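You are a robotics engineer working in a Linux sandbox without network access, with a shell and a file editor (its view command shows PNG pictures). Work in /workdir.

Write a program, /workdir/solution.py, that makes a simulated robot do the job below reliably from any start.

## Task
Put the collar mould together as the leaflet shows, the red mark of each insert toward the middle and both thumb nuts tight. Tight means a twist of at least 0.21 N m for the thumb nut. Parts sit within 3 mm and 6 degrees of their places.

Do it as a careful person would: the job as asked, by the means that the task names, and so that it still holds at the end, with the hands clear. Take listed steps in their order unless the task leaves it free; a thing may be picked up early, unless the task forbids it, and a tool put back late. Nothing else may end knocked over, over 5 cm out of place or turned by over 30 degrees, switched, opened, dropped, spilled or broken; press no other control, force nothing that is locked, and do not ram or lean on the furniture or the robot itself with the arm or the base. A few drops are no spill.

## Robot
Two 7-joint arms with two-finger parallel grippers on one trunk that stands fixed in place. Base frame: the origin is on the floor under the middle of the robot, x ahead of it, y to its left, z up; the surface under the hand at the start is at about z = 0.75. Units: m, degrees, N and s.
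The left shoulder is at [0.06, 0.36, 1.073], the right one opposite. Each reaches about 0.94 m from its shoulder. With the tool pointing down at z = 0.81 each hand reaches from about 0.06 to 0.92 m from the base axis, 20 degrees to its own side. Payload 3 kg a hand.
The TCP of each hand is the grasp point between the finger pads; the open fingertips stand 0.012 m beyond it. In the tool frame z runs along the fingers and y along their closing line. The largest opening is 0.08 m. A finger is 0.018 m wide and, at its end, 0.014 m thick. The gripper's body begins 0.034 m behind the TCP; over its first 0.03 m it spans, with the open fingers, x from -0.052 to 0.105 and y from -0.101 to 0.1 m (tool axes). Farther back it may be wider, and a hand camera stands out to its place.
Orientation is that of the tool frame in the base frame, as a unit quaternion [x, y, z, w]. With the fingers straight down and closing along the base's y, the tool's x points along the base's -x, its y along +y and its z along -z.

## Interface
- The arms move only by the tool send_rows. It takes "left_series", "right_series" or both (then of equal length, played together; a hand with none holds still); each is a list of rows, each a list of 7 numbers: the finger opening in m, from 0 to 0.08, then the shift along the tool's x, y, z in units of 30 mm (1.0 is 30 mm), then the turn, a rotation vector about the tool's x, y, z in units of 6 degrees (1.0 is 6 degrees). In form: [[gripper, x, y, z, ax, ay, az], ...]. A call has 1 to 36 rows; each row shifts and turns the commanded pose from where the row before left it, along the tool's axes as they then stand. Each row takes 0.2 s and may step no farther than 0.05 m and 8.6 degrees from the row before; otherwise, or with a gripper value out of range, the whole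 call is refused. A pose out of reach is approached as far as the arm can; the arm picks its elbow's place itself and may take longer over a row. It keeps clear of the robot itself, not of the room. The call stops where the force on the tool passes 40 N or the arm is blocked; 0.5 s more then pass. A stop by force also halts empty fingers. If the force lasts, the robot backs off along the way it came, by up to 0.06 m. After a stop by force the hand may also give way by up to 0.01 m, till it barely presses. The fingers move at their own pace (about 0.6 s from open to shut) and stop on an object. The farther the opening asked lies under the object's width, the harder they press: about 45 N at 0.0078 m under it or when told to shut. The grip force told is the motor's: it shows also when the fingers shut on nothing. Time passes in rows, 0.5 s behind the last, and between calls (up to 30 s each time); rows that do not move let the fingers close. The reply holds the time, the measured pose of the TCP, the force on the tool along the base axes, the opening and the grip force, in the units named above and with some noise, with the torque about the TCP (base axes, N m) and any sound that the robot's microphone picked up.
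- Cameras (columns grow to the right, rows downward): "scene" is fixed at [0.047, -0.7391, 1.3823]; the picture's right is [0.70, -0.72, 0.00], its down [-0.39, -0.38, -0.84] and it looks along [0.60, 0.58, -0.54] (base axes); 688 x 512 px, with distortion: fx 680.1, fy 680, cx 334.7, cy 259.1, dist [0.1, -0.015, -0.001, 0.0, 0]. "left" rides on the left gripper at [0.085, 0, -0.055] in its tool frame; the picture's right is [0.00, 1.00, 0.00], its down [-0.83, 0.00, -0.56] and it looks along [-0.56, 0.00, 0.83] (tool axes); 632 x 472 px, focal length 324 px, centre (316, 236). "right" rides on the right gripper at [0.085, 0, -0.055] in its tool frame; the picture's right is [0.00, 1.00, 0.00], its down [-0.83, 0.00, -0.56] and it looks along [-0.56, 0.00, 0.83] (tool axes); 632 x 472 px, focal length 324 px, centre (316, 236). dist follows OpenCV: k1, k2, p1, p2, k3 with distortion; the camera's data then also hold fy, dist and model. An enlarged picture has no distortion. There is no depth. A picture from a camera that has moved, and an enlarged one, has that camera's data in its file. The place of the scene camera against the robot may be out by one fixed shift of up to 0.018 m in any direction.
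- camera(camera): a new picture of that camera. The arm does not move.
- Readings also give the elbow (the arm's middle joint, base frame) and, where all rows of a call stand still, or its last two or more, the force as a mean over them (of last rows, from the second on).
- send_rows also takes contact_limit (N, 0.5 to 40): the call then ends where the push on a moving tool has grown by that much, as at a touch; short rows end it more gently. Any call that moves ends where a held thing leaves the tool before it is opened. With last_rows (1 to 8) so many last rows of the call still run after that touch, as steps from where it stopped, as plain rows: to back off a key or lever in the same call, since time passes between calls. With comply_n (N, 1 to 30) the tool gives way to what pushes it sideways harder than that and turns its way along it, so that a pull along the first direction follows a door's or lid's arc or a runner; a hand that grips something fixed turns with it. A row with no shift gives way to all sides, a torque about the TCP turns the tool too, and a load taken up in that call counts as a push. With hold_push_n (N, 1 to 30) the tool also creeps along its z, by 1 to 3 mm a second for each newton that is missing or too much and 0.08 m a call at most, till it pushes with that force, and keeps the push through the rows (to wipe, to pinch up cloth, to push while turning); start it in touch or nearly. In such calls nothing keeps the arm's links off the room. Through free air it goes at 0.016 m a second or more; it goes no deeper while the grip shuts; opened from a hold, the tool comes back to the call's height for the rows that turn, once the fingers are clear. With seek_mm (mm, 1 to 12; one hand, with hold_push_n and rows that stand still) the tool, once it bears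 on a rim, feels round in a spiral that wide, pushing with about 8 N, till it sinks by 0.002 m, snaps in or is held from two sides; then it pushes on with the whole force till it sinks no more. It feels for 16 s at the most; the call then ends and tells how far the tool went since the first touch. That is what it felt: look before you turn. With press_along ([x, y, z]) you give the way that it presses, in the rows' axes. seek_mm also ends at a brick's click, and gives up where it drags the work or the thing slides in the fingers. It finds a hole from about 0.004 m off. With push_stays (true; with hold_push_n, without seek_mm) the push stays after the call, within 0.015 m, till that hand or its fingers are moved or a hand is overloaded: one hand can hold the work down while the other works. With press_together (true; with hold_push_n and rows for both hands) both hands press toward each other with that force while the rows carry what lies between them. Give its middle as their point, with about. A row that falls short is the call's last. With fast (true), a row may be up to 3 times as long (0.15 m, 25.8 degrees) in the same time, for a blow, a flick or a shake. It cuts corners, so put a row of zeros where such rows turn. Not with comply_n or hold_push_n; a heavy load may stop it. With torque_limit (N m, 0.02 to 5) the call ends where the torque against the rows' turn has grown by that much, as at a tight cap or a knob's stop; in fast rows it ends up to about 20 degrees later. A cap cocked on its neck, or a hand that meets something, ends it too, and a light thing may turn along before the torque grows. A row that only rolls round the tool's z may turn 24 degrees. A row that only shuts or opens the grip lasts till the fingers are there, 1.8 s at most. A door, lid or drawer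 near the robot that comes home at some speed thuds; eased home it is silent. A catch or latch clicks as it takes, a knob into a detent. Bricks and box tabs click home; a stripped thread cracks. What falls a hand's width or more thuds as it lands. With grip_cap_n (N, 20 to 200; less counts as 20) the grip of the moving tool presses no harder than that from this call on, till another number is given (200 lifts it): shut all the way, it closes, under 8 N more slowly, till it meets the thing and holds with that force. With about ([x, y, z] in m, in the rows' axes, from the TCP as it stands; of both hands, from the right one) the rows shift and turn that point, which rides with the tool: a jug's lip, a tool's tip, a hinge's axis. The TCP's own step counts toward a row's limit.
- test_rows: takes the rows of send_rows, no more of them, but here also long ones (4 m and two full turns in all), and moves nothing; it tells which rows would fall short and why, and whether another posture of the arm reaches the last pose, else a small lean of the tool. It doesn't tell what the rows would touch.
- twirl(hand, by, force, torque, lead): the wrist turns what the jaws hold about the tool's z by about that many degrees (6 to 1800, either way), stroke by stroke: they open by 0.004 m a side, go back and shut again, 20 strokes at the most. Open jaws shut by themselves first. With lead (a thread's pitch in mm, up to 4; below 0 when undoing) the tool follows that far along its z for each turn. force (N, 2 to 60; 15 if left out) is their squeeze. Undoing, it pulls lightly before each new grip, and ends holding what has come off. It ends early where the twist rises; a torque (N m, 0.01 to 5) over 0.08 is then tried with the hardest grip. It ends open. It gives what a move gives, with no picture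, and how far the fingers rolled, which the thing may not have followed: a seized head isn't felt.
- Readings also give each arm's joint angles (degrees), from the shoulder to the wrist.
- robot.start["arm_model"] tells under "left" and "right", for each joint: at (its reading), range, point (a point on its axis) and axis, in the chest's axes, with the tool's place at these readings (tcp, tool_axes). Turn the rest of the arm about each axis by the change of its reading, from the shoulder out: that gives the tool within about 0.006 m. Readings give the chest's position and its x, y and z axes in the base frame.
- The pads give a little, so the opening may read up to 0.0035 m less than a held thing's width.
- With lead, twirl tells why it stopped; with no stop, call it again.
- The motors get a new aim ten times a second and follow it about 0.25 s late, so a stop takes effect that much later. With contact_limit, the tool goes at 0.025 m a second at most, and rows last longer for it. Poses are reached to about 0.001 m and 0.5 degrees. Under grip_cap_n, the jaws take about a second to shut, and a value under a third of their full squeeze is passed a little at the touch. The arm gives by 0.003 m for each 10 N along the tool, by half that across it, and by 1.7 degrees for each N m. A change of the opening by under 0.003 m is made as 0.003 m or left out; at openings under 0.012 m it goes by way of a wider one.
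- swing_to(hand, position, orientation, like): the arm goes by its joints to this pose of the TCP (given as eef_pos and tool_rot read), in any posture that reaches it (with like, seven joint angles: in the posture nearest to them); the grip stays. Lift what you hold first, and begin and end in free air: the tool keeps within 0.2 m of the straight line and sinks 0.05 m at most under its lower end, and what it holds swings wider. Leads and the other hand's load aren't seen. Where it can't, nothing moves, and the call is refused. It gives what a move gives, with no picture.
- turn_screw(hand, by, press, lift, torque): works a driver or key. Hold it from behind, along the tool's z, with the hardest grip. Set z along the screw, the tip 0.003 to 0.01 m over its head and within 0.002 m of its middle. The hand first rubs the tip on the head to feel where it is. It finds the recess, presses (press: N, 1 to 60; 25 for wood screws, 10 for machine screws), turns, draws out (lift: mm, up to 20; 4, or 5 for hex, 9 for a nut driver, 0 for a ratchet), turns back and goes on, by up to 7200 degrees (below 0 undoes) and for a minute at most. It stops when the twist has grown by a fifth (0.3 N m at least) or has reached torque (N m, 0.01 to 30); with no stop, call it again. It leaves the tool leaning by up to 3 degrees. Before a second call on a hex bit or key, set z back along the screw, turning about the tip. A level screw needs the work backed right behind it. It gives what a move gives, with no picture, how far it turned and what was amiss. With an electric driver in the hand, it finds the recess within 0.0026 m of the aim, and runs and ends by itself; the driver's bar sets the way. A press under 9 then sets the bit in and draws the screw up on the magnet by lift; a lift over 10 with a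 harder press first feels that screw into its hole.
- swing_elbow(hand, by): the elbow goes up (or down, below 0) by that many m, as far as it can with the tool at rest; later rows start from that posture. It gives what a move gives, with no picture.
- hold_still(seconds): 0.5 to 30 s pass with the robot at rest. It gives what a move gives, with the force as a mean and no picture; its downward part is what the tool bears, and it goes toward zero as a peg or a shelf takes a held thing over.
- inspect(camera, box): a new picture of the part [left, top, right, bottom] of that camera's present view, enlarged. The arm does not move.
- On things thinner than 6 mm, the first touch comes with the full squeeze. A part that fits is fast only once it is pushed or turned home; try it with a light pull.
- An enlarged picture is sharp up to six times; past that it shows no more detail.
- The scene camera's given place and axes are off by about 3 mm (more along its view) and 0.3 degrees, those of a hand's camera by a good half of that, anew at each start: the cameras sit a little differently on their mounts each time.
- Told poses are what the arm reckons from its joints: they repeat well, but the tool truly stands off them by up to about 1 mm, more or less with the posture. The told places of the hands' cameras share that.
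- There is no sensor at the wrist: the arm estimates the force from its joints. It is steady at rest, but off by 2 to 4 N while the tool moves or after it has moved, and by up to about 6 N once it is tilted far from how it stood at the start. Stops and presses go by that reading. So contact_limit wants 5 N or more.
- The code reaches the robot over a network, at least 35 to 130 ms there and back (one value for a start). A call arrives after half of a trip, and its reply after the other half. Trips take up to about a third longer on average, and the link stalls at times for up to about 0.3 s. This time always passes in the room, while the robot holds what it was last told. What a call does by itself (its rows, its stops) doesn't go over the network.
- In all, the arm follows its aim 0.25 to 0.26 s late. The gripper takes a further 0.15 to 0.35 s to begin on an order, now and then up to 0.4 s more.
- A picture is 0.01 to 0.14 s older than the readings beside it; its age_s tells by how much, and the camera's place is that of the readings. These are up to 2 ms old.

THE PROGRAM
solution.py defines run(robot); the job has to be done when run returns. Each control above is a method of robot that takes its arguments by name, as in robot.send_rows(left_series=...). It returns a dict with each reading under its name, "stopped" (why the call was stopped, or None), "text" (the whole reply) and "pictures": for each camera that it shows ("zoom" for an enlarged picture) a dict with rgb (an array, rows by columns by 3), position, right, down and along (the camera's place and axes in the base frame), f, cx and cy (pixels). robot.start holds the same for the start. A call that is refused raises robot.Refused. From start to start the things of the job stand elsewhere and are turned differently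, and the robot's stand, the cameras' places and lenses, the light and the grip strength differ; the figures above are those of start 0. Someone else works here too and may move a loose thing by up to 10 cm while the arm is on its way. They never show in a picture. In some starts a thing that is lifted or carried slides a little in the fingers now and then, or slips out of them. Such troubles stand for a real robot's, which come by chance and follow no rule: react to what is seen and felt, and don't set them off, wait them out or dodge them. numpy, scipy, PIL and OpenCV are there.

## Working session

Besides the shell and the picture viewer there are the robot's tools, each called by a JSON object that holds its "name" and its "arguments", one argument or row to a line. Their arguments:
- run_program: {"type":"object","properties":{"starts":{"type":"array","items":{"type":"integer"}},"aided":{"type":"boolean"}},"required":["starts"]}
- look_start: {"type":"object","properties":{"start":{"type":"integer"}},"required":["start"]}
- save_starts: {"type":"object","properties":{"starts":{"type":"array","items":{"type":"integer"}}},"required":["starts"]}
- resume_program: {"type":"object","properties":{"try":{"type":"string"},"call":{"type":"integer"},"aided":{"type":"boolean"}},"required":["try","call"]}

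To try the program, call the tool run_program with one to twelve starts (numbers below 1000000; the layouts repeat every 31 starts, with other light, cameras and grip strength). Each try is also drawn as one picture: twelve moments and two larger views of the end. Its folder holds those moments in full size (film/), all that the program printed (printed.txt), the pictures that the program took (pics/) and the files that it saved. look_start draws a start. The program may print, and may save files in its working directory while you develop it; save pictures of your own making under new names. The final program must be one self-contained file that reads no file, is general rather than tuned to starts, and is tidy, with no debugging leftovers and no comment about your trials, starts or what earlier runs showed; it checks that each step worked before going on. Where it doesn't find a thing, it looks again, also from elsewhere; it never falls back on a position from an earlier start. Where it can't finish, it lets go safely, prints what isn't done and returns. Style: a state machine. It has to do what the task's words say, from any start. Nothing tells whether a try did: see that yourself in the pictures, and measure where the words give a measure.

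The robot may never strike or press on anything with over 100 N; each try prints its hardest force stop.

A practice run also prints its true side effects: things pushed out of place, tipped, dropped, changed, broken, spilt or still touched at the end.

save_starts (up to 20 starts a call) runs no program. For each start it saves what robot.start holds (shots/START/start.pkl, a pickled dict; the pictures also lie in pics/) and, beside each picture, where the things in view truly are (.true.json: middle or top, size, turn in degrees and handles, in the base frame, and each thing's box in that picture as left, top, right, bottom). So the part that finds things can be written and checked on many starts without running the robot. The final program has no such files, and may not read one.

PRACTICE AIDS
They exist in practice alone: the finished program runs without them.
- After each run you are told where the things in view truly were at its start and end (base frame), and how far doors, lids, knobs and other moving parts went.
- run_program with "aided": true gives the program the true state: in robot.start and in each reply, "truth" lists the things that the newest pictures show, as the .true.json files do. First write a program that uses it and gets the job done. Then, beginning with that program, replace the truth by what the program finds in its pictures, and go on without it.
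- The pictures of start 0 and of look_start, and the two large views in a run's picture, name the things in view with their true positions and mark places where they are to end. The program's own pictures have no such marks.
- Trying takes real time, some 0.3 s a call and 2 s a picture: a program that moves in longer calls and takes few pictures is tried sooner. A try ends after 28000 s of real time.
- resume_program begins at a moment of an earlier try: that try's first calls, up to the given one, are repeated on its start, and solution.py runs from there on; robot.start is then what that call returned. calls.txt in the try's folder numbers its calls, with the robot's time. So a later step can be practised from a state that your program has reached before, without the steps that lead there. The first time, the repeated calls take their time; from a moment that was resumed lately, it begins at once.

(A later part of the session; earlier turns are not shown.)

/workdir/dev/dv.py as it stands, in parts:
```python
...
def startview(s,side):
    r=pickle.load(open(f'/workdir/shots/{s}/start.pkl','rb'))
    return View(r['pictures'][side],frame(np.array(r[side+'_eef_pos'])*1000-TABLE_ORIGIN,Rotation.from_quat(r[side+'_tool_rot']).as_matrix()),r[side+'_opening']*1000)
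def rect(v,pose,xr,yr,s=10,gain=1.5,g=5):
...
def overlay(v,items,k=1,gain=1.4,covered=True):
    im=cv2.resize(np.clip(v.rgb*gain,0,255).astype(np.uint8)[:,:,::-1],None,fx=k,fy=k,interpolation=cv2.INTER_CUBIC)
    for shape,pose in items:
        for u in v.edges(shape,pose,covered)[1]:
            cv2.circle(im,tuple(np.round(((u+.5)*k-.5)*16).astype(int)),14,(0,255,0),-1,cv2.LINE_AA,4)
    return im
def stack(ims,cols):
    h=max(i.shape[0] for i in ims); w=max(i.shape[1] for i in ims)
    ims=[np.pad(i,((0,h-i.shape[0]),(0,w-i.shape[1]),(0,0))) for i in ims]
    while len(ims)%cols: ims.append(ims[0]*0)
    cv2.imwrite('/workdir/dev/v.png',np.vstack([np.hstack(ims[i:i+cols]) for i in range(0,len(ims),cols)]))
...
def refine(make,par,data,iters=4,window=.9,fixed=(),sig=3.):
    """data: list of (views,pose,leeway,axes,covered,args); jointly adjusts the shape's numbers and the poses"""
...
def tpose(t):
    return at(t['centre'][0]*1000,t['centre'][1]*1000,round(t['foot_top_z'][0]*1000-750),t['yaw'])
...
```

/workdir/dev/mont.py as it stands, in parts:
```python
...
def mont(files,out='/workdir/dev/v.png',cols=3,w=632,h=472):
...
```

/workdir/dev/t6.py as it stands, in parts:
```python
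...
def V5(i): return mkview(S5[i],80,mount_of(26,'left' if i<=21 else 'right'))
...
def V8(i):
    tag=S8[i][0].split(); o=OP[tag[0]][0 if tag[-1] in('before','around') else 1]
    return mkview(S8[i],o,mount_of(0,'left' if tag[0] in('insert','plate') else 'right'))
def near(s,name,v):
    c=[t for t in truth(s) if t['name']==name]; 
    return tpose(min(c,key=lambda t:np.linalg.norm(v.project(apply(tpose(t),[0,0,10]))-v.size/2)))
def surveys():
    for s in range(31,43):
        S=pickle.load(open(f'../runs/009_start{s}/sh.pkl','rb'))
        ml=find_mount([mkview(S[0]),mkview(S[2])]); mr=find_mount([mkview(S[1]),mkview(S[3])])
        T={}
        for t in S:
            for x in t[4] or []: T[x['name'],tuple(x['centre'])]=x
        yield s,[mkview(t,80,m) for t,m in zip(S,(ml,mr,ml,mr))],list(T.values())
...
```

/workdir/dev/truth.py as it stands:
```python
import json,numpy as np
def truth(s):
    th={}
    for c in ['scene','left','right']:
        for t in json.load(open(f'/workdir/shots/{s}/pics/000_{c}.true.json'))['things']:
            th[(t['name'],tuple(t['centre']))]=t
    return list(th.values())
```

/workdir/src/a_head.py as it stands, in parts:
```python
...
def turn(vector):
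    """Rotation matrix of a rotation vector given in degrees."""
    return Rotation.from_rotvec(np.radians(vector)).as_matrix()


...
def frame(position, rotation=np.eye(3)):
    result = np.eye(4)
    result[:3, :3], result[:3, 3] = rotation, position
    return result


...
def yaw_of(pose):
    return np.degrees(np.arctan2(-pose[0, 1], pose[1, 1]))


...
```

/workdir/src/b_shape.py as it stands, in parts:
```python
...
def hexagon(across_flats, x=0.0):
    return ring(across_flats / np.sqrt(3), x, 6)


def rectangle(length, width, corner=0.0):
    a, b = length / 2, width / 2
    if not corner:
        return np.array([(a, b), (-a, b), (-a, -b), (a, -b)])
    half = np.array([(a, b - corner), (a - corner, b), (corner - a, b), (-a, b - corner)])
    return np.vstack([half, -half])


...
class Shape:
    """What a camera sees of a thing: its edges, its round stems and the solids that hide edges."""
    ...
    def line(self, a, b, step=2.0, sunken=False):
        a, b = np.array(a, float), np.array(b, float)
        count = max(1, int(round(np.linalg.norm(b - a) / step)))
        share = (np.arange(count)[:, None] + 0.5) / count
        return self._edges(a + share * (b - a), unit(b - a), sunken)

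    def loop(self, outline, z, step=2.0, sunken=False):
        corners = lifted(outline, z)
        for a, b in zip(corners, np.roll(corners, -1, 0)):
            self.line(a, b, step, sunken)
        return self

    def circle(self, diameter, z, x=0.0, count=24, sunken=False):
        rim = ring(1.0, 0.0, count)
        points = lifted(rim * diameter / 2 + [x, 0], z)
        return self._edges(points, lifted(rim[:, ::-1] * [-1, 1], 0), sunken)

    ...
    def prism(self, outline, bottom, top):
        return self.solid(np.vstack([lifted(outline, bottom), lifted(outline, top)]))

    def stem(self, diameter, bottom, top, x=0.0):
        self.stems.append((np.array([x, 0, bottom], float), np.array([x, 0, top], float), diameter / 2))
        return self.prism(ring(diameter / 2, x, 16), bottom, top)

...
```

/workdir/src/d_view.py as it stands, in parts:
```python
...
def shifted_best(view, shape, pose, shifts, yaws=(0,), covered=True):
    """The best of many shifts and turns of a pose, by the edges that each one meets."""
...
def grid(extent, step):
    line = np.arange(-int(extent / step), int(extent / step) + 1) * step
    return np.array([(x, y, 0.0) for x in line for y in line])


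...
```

View /workdir/dev/v.png

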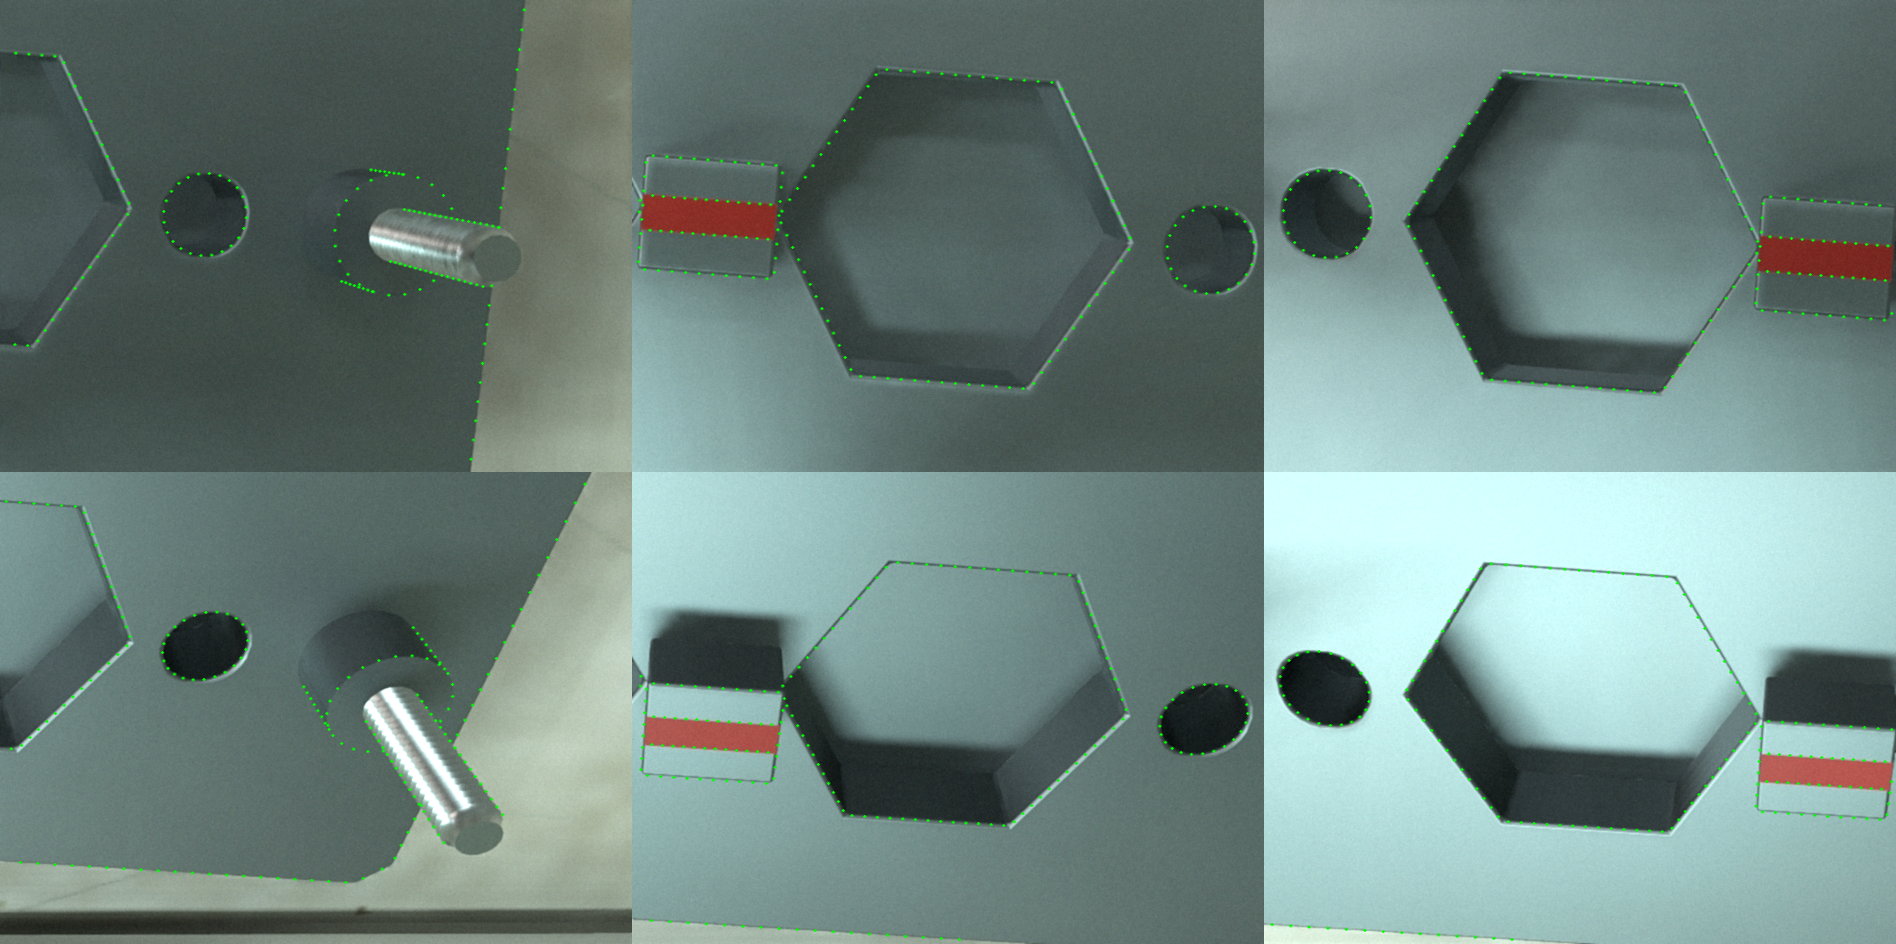

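```bash
cd /workdir/dev; cat > t7.py <<'E'
from t6 import *
def insert(p):
    s=Shape().loop(hexagon(p['af']),p['z'],1.48).loop(hexagon(p['afb']),p['zb'],1.48).prism(hexagon(43.6),0.2,25.4)
    s.loop(hexagon(p['cav']),p['zc'],1.46).circle(p['hd'],p['hz'],sunken=True)
    for c in hexagon(p['afv']): s.line((*c,2),(*c,24),2)
    return s
def nut(p):
    return Shape().circle(p['d'],p['z'],count=48).circle(p['db'],p['zb'],count=48).circle(p['hd'],p['hz'],count=32,sunken=True).stem(p['ds'],6,17)
def bush(p):
    return Shape().circle(p['d'],p['z'],count=48).circle(p['db'],p['zb'],count=48).circle(p['hd'],p['z'],count=24).stem(p['ds'],11.2,22.4).stem(p['st'],1,11).circle(p['st'],p['z0'])
def pin(p):
    return Shape().circle(p['top'],p['z']).circle(p['d'],p['zs']).circle(p['d'],p['zb']).circle(p['top'],p['z0']).stem(p['d'],4,37)
def core(p):
    return Shape().circle(p['top'],p['z']).circle(p['d'],p['zs']).circle(p['d'],13).stem(p['d'],13,37)
def plate(p):
    s=Shape().loop(rectangle(p['L'],p['W'],p['c']),p['z'],3.07).prism(rectangle(229.5,55.5,4),0,11.5).circle(p['d0'],p['z'])
    for k in(-1,1):
        for n in '123': s.circle(p['d'+n],p['z'],k*p['x'+n])
    return s
jobs=[('cavity insert',insert,dict(af=43,z=25.5,afb=44,zb=.5,cav=28,zc=26,hd=9.5,hz=19.5,afv=43.8),[(15,),(16,),(17,)],[(0,),(1,),(6,),(7,)],('z',)),
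('thumb nut',nut,dict(d=29.5,z=17.7,db=30,zb=5.5,hd=8.5,hz=17.3,ds=30.3),[(31,),(32,),(33,)],[(48,),(49,),(57,),(58,)],('z',)),
('sprue bush',bush,dict(d=23.5,z=22.8,db=24,zb=11.2,hd=10,ds=24,st=13.4,z0=1),[(28,),(29,),(30,)],[(42,),(43,)],('z',)),
('guide pin',pin,dict(top=8,z=41,d=12,zs=37,zb=3,z0=0),[(25,),(26,),(27,)],[(24,),(25,),(30,),(31,)],('z',)),
('core pin',core,dict(top=5.6,z=41,d=9,zs=37),[(22,),(23,),(24,)],[(12,),(13,),(18,),(19,)],('z',)),
('cover plate',plate,dict(L=230,W=56,c=4,z=11.8,d0=14.5,d1=10.5,x1=36.3,d2=13.5,x2=74.1,d3=10,x3=98.3),[(18,19,20,21)],[(36,),(37,)],('z',))]
ims=[]
for name,mk,par,g5,g8,fx in jobs:
    print(name); data=[]; lee=[2,2,.4,.1,.1,2]
    for s,G,V in((26,g5,V5),(0,g8,V8)):
        for g in G:
            vs=[V(i) for i in g]; B=near(s,name,vs[0]); P=shifted_best(vs[0],mk(par),B,grid(5,.4)); P,q=fit(vs,mk(par),P,lee,1.5)
            print('  ',s,g,P[:3,3]-B[:3,3],'%.1f %.2f'%(yaw_of(P)-yaw_of(B),q))
            if q>.4: data.append((vs,P,lee,np.eye(3),True,()))
    par,poses=refine(mk,par,data,3,fixed=fx,window=1.2)
    for k in(0,-2): ims.append(overlay(data[k][0][0],[(mk(par),poses[k])]))
mont(ims,cols=4,w=474,h=354)
E
python3 t7.py
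```

```text
cavity insert
   26 (15,) [-0.1  -0.44  0.06] 0.1 0.77
   26 (16,) [ 0.35 -0.3  -0.09] 0.2 0.84
   26 (17,) [ 1.19  0.32 -0.04] 0.2 0.86
   0 (0,) [-0.62  0.71  0.35] -0.2 0.83
   0 (1,) [-0.64  0.36  0.67] -0.3 0.84
   0 (6,) [-0.21 -0.13  0.3 ] 0.3 0.88
   0 (7,) [-0.33 -0.25  0.48] 0.3 0.85
{'af': 43.26, 'z': 25.5, 'afb': 43.93, 'zb': 0.4, 'cav': 28.4, 'zc': 26.19, 'hd': 9.65, 'hz': 19.28, 'afv': 43.9} found 0.84 min 0.77
{'af': 43.36, 'z': 25.5, 'afb': 43.92, 'zb': 0.34, 'cav': 28.74, 'zc': 26.19, 'hd': 9.49, 'hz': 18.62, 'afv': 43.95} found 0.88 min 0.84
{'af': 43.42, 'z': 25.5, 'afb': 43.91, 'zb': 0.31, 'cav': 29.06, 'zc': 26.09, 'hd': 9.41, 'hz': 18.42, 'afv': 43.96} found 0.89 min 0.85
thumb nut
   26 (31,) [ 3.78 -0.35  0.03] 0.0 0.63
   26 (32,) [ 3.57 -0.64 -0.01] 0.0 0.66
   26 (33,) [ 0.97 -0.07  0.  ] 0.0 0.69
   0 (48,) [-0.47  0.05  0.07] 0.0 0.87
   0 (49,) [-0.3   0.21  0.03] 0.0 0.76
   0 (57,) [ 0.09 -0.21  0.07] 0.0 0.79
   0 (58,) [ 0.3  -0.33  0.09] 0.0 0.79
{'d': 29.64, 'z': 17.7, 'db': 30.06, 'zb': 5.76, 'hd': 8.47, 'hz': 17.65, 'ds': 30.45} found 0.74 min 0.63
{'d': 29.79, 'z': 17.7, 'db': 30.11, 'zb': 5.81, 'hd': 8.44, 'hz': 17.79, 'ds': 30.46} found 0.77 min 0.62
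{'d': 29.88, 'z': 17.7, 'db': 30.15, 'zb': 5.78, 'hd': 8.42, 'hz': 17.84, 'ds': 30.46} found 0.79 min 0.63
sprue bush
   26 (28,) [ 1.96  1.15 -0.01] -0.0 0.95
   26 (29,) [ 1.99  0.05 -0.01] -0.0 0.99
   26 (30,) [ 0.92  0.33 -0.11] 0.0 0.91
   0 (42,) [ 0.9  -0.28 -0.04] -0.0 0.98
   0 (43,) [ 1.02  0.01 -0.03] -0.0 0.93
{'d': 23.14, 'z': 22.8, 'db': 23.97, 'zb': 11.82, 'hd': 10.7, 'ds': 23.96, 'st': 13.75, 'z0': 1.11} found 0.95 min 0.92
{'d': 23.01, 'z': 22.8, 'db': 24.0, 'zb': 11.98, 'hd': 10.91, 'ds': 23.94, 'st': 13.77, 'z0': 1.14} found 0.96 min 0.94
{'d': 22.98, 'z': 22.8, 'db': 24.03, 'zb': 12.01, 'hd': 10.93, 'ds': 23.94, 'st': 13.78, 'z0': 1.16} found 0.97 min 0.94
guide pin
   26 (25,) [1.5  0.21 0.02] -0.0 0.91
   26 (26,) [ 1.53 -0.08  0.02] -0.0 0.91
   26 (27,) [1.47 0.28 0.02] -0.0 0.87
   0 (24,) [ 0.54 -0.43  0.02] 0.0 0.92
   0 (25,) [ 0.81 -0.35 -0.02] 0.0 0.85
   0 (30,) [ 0.2  -0.24 -0.01] -0.0 0.91
   0 (31,) [ 0.37 -0.22 -0.05] -0.0 0.89
{'top': 8.46, 'z': 41, 'd': 11.95, 'zs': 37.7, 'zb': 3.03, 'z0': 0.58} found 0.90 min 0.86
{'top': 8.6, 'z': 41, 'd': 11.94, 'zs': 37.94, 'zb': 3.0, 'z0': 0.6} found 0.95 min 0.91
{'top': 8.62, 'z': 41, 'd': 11.94, 'zs': 37.97, 'zb': 2.99, 'z0': 0.53} found 0.95 min 0.90
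core pin
   26 (22,) [0.6  0.3  0.01] 0.0 0.96
   26 (23,) [1.02 0.42 0.02] 0.0 0.95
   26 (24,) [0.51 0.57 0.06] 0.0 0.71
   0 (12,) [0.41 0.22 0.02] -0.0 0.92
   0 (13,) [-0.06 -0.89  0.03] 0.0 0.62
   0 (18,) [-0.17 -0.68  0.03] -0.0 0.91
   0 (19,) [-0.25 -0.7   0.07] -0.0 0.85
{'top': 5.68, 'z': 41, 'd': 9.02, 'zs': 37.65} found 0.84 min 0.62
{'top': 5.69, 'z': 41, 'd': 9.04, 'zs': 37.98} found 0.90 min 0.77
{'top': 5.69, 'z': 41, 'd': 9.06, 'zs': 38.05} found 0.90 min 0.75
cover plate
   26 (18, 19, 20, 21) [-0.22  0.76 -0.26] -0.1 0.92
   0 (36,) [ 0.16 -0.08 -0.29] 0.3 0.99
   0 (37,) [ 0.34 -0.59 -0.4 ] 0.6 1.00
{'L': 230.07, 'W': 55.68, 'c': 4.0, 'z': 11.8, 'd0': 14.75, 'd1': 10.77, 'x1': 36.27, 'd2': 13.5, 'x2': 74.26, 'd3': 9.91, 'x3': 98.34} found 0.97 min 0.91
{'L': 230.11, 'W': 55.58, 'c': 4.02, 'z': 11.8, 'd0': 15.02, 'd1': 10.85, 'x1': 36.29, 'd2': 13.55, 'x2': 74.34, 'd3': 9.94, 'x3': 98.38} found 0.98 min 0.93
{'L': 230.13, 'W': 55.55, 'c': 4.02, 'z': 11.8, 'd0': 15.15, 'd1': 10.88, 'x1': 36.29, 'd2': 13.59, 'x2': 74.37, 'd3': 9.97, 'x3': 98.4} found 0.98 min 0.93
```

View /workdir/dev/v.png

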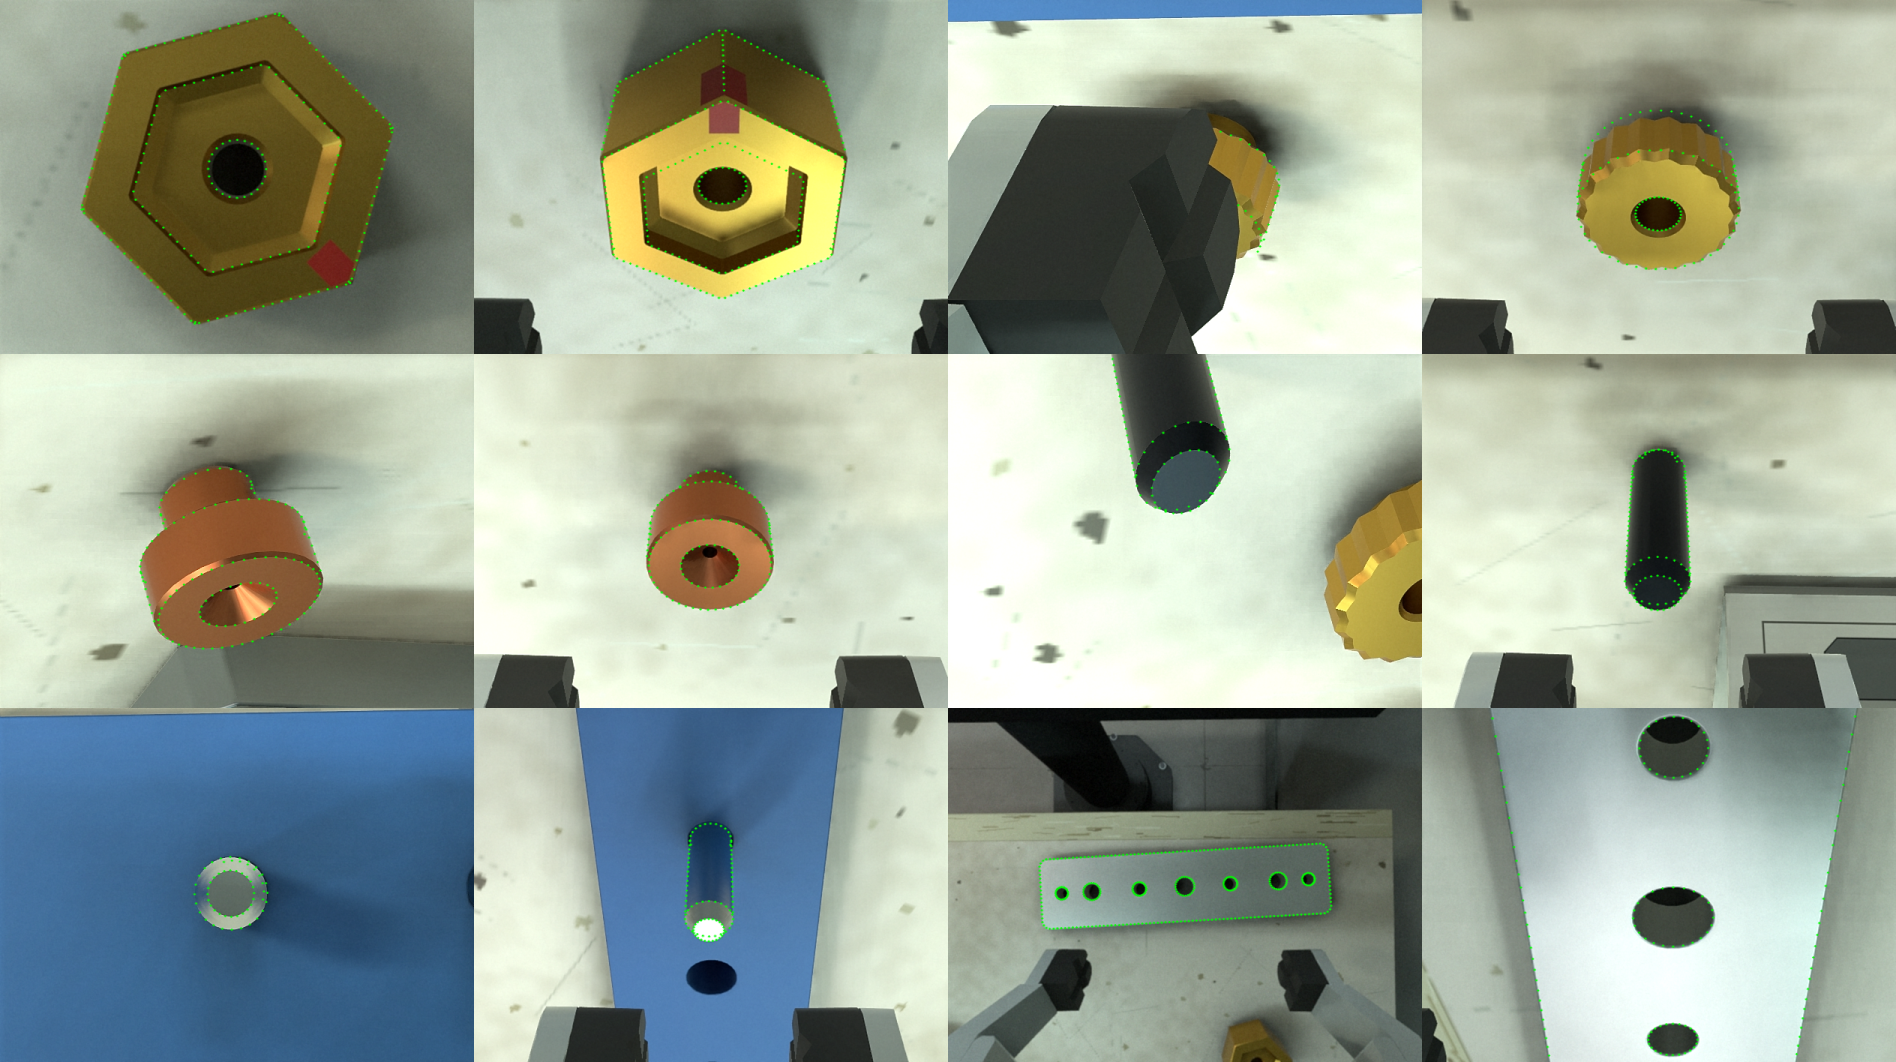

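```bash
cd /workdir/dev; sed -i "s/cav=28,zc=26,hd=9.5,hz=19.5/cav=30,zc=26,hd=9.5,hz=18.2/; s/db=30,zb=5.5/db=30,zb=8.3/; s/stem(p\['ds'\],6,17)/stem(p['ds'],8.5,17)/; s/^for name,mk,par,g5,g8,fx in jobs:/for name,mk,par,g5,g8,fx in jobs[:2]:/; s/\[(31,),(32,),(33,)\]/[(33,)]/; s/data,3,fixed/data,5,fixed/" t7.py; python3 t7.py | grep -v "^   "; cp v.png v1.png
cat > t8.py <<'E'
from t6 import *
SV=list(surveys()); ims=[]
for s,vs,T in SV:
    print(s,[(t['centre'],t['size'],t['yaw'],t['tilt']) for t in T if t['name']=='leaflet'])
s,vs,T=SV[0]
B=tpose([t for t in T if t['name']=='pin block'][0])
ims.append(rect(vs[1],B@at(z=17),(-110,110),(-35,35),4,1.4,5))
B=tpose([t for t in T if t['name']=='leaflet'][0]); print(B)
for k in (1,2):
  v=vs[k]; ims.append(rect(v,B,(-230,230),(-140,0),2,1.3,10))
S=pickle.load(open('../shots/0/start.pkl','rb'))
ims.append(cv2.resize(S['pictures']['scene']['rgb'][40:340,300:640,::-1],None,fx=2,fy=2))
ims.append(cv2.imread('v1.png')[:354,:1896][:, 474:1422])
stack([ims[0],ims[4],ims[1],ims[2],ims[3]],2)
E
python3 t8.py
```

```text
cavity insert
{'af': 43.25, 'z': 25.5, 'afb': 43.9, 'zb': 0.43, 'cav': 30.4, 'zc': 25.59, 'hd': 9.49, 'hz': 18.35, 'afv': 43.87} found 0.93 min 0.91
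{'af': 43.37, 'z': 25.5, 'afb': 43.86, 'zb': 0.34, 'cav': 30.6, 'zc': 25.51, 'hd': 9.47, 'hz': 18.38, 'afv': 43.91} found 0.95 min 0.93
{'af': 43.42, 'z': 25.5, 'afb': 43.84, 'zb': 0.31, 'cav': 30.64, 'zc': 25.5, 'hd': 9.45, 'hz': 18.39, 'afv': 43.92} found 0.95 min 0.93
{'af': 43.43, 'z': 25.5, 'afb': 43.81, 'zb': 0.28, 'cav': 30.64, 'zc': 25.49, 'hd': 9.45, 'hz': 18.4, 'afv': 43.92} found 0.95 min 0.93
{'af': 43.43, 'z': 25.5, 'afb': 43.78, 'zb': 0.25, 'cav': 30.64, 'zc': 25.49, 'hd': 9.45, 'hz': 18.4, 'afv': 43.92} found 0.95 min 0.93
thumb nut
{'d': 29.69, 'z': 17.7, 'db': 30.26, 'zb': 8.38, 'hd': 8.46, 'hz': 17.69, 'ds': 30.49} found 0.83 min 0.77
{'d': 29.86, 'z': 17.7, 'db': 30.31, 'zb': 8.31, 'hd': 8.43, 'hz': 17.81, 'ds': 30.48} found 0.89 min 0.87
{'d': 29.96, 'z': 17.7, 'db': 30.33, 'zb': 8.26, 'hd': 8.42, 'hz': 17.86, 'ds': 30.46} found 0.88 min 0.86
{'d': 29.99, 'z': 17.7, 'db': 30.35, 'zb': 8.21, 'hd': 8.41, 'hz': 17.88, 'ds': 30.46} found 0.87 min 0.85
{'d': 30.01, 'z': 17.7, 'db': 30.36, 'zb': 8.19, 'hd': 8.41, 'hz': 17.88, 'ds': 30.46} found 0.88 min 0.86
31 [([0.865, -0.107, 0.883], [0.42, 0.193, 0.265], -91.0, 0)]
32 [([1.009, -0.08, 0.883], [0.42, 0.193, 0.265], -90.0, 0)]
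33 []
34 [([0.913, -0.086, 0.883], [0.42, 0.193, 0.265], -92.0, 0)]
35 []
36 [([0.848, -0.028, 0.883], [0.42, 0.193, 0.265], -84.0, 0)]
37 [([0.944, -0.121, 0.883], [0.42, 0.193, 0.265], -84.0, 0)]
38 [([0.906, 0.061, 0.883], [0.42, 0.193, 0.265], -92.0, 0)]
39 [([1.006, -0.031, 0.883], [0.42, 0.193, 0.265], -94.0, 0)]
40 [([0.909, 0.12, 0.883], [0.42, 0.193, 0.265], -90.0, 0)]
41 [([1.007, 0.092, 0.883], [0.42, 0.193, 0.265], -87.0, 0)]
42 [([1.008, 0.1, 0.883], [0.42, 0.193, 0.265], -88.0, 0)]
[[  -0.02    1.      0.    865.  ]
 [  -1.     -0.02    0.   -107.  ]
 [   0.      0.      1.      0.  ]
 [   0.      0.      0.      1.  ]]
```

View /workdir/dev/v.png

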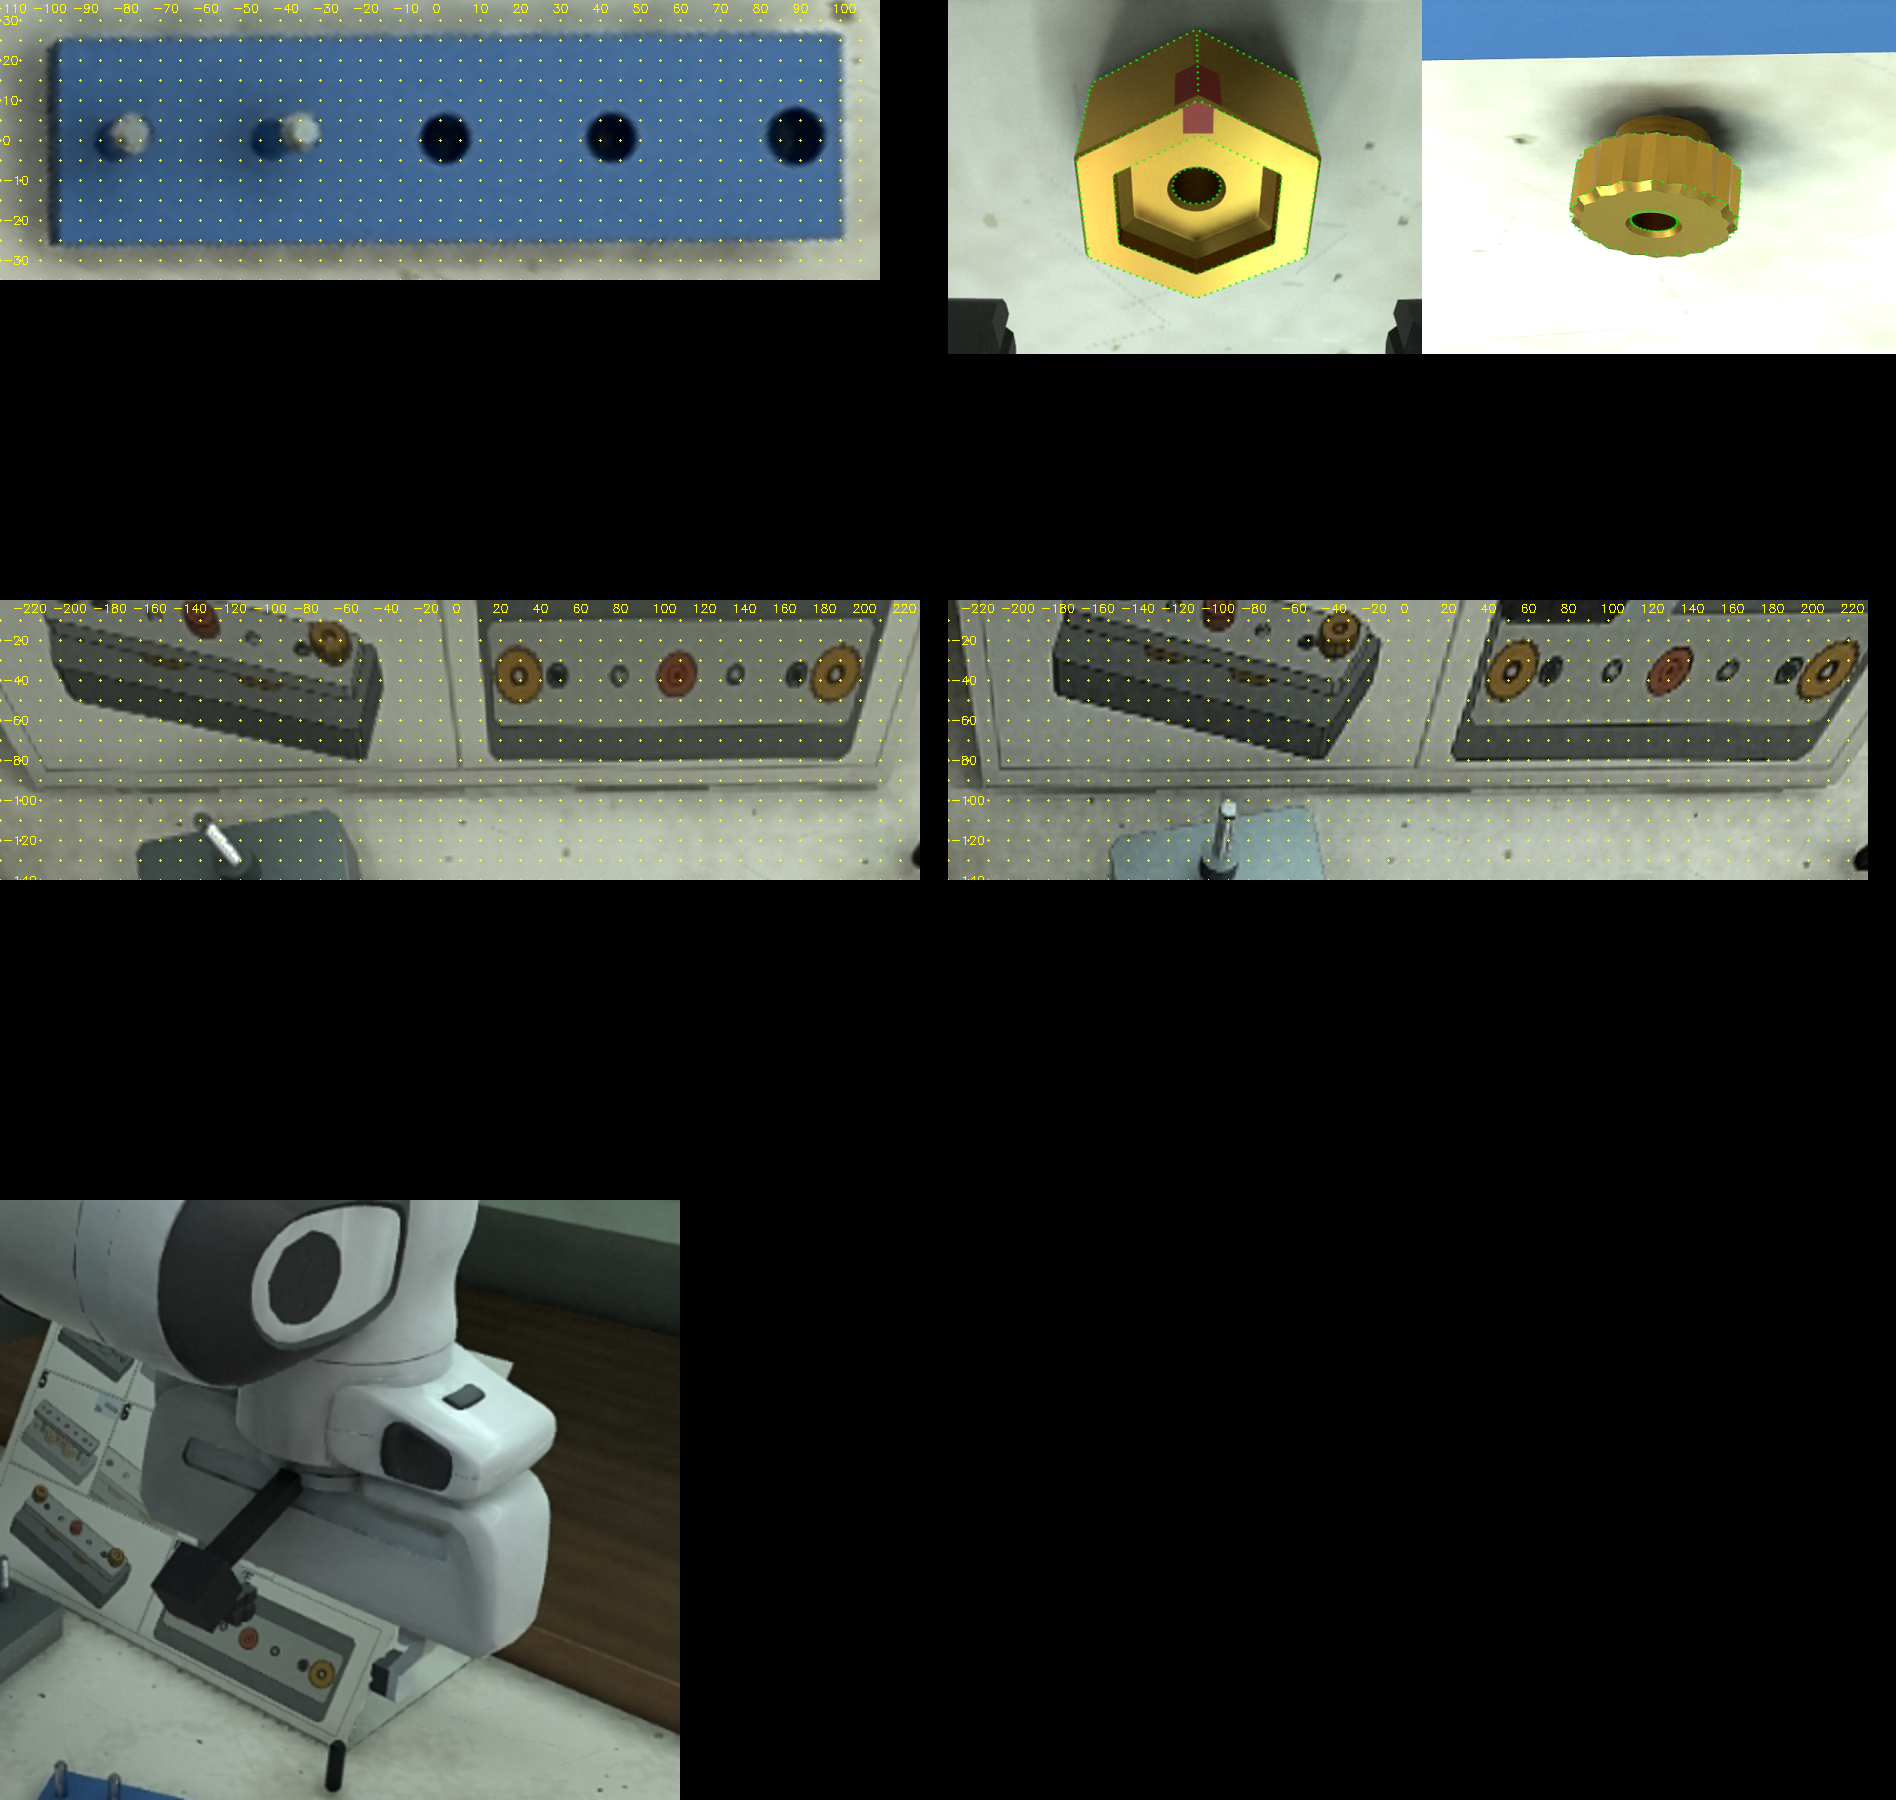

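```bash
cd /workdir/dev; cat > t8.py <<'E'
from t6 import *
SV=list(surveys()); ims=[]
for n,k in ((0,1),(5,2),(1,1)):
  s,vs,T=SV[n]
  B=tpose([t for t in T if t['name']=='leaflet'][0])@frame([0,-96,0],turn([55,0,0]))
  ims.append(rect(vs[k],B,(-230,230),(-20,250),2,1.3,10))
v=startview(0,'left'); s,vs,T=SV[0]
B=tpose([t for t in T if t['name']=='leaflet'][0])@frame([0,-96,0],turn([55,0,0]))
ims.append(rect(v,B,(-230,230),(70,340),2,1.3,10))
stack(ims,2)
E
python3 t8.py
```

```text
(no output)
```

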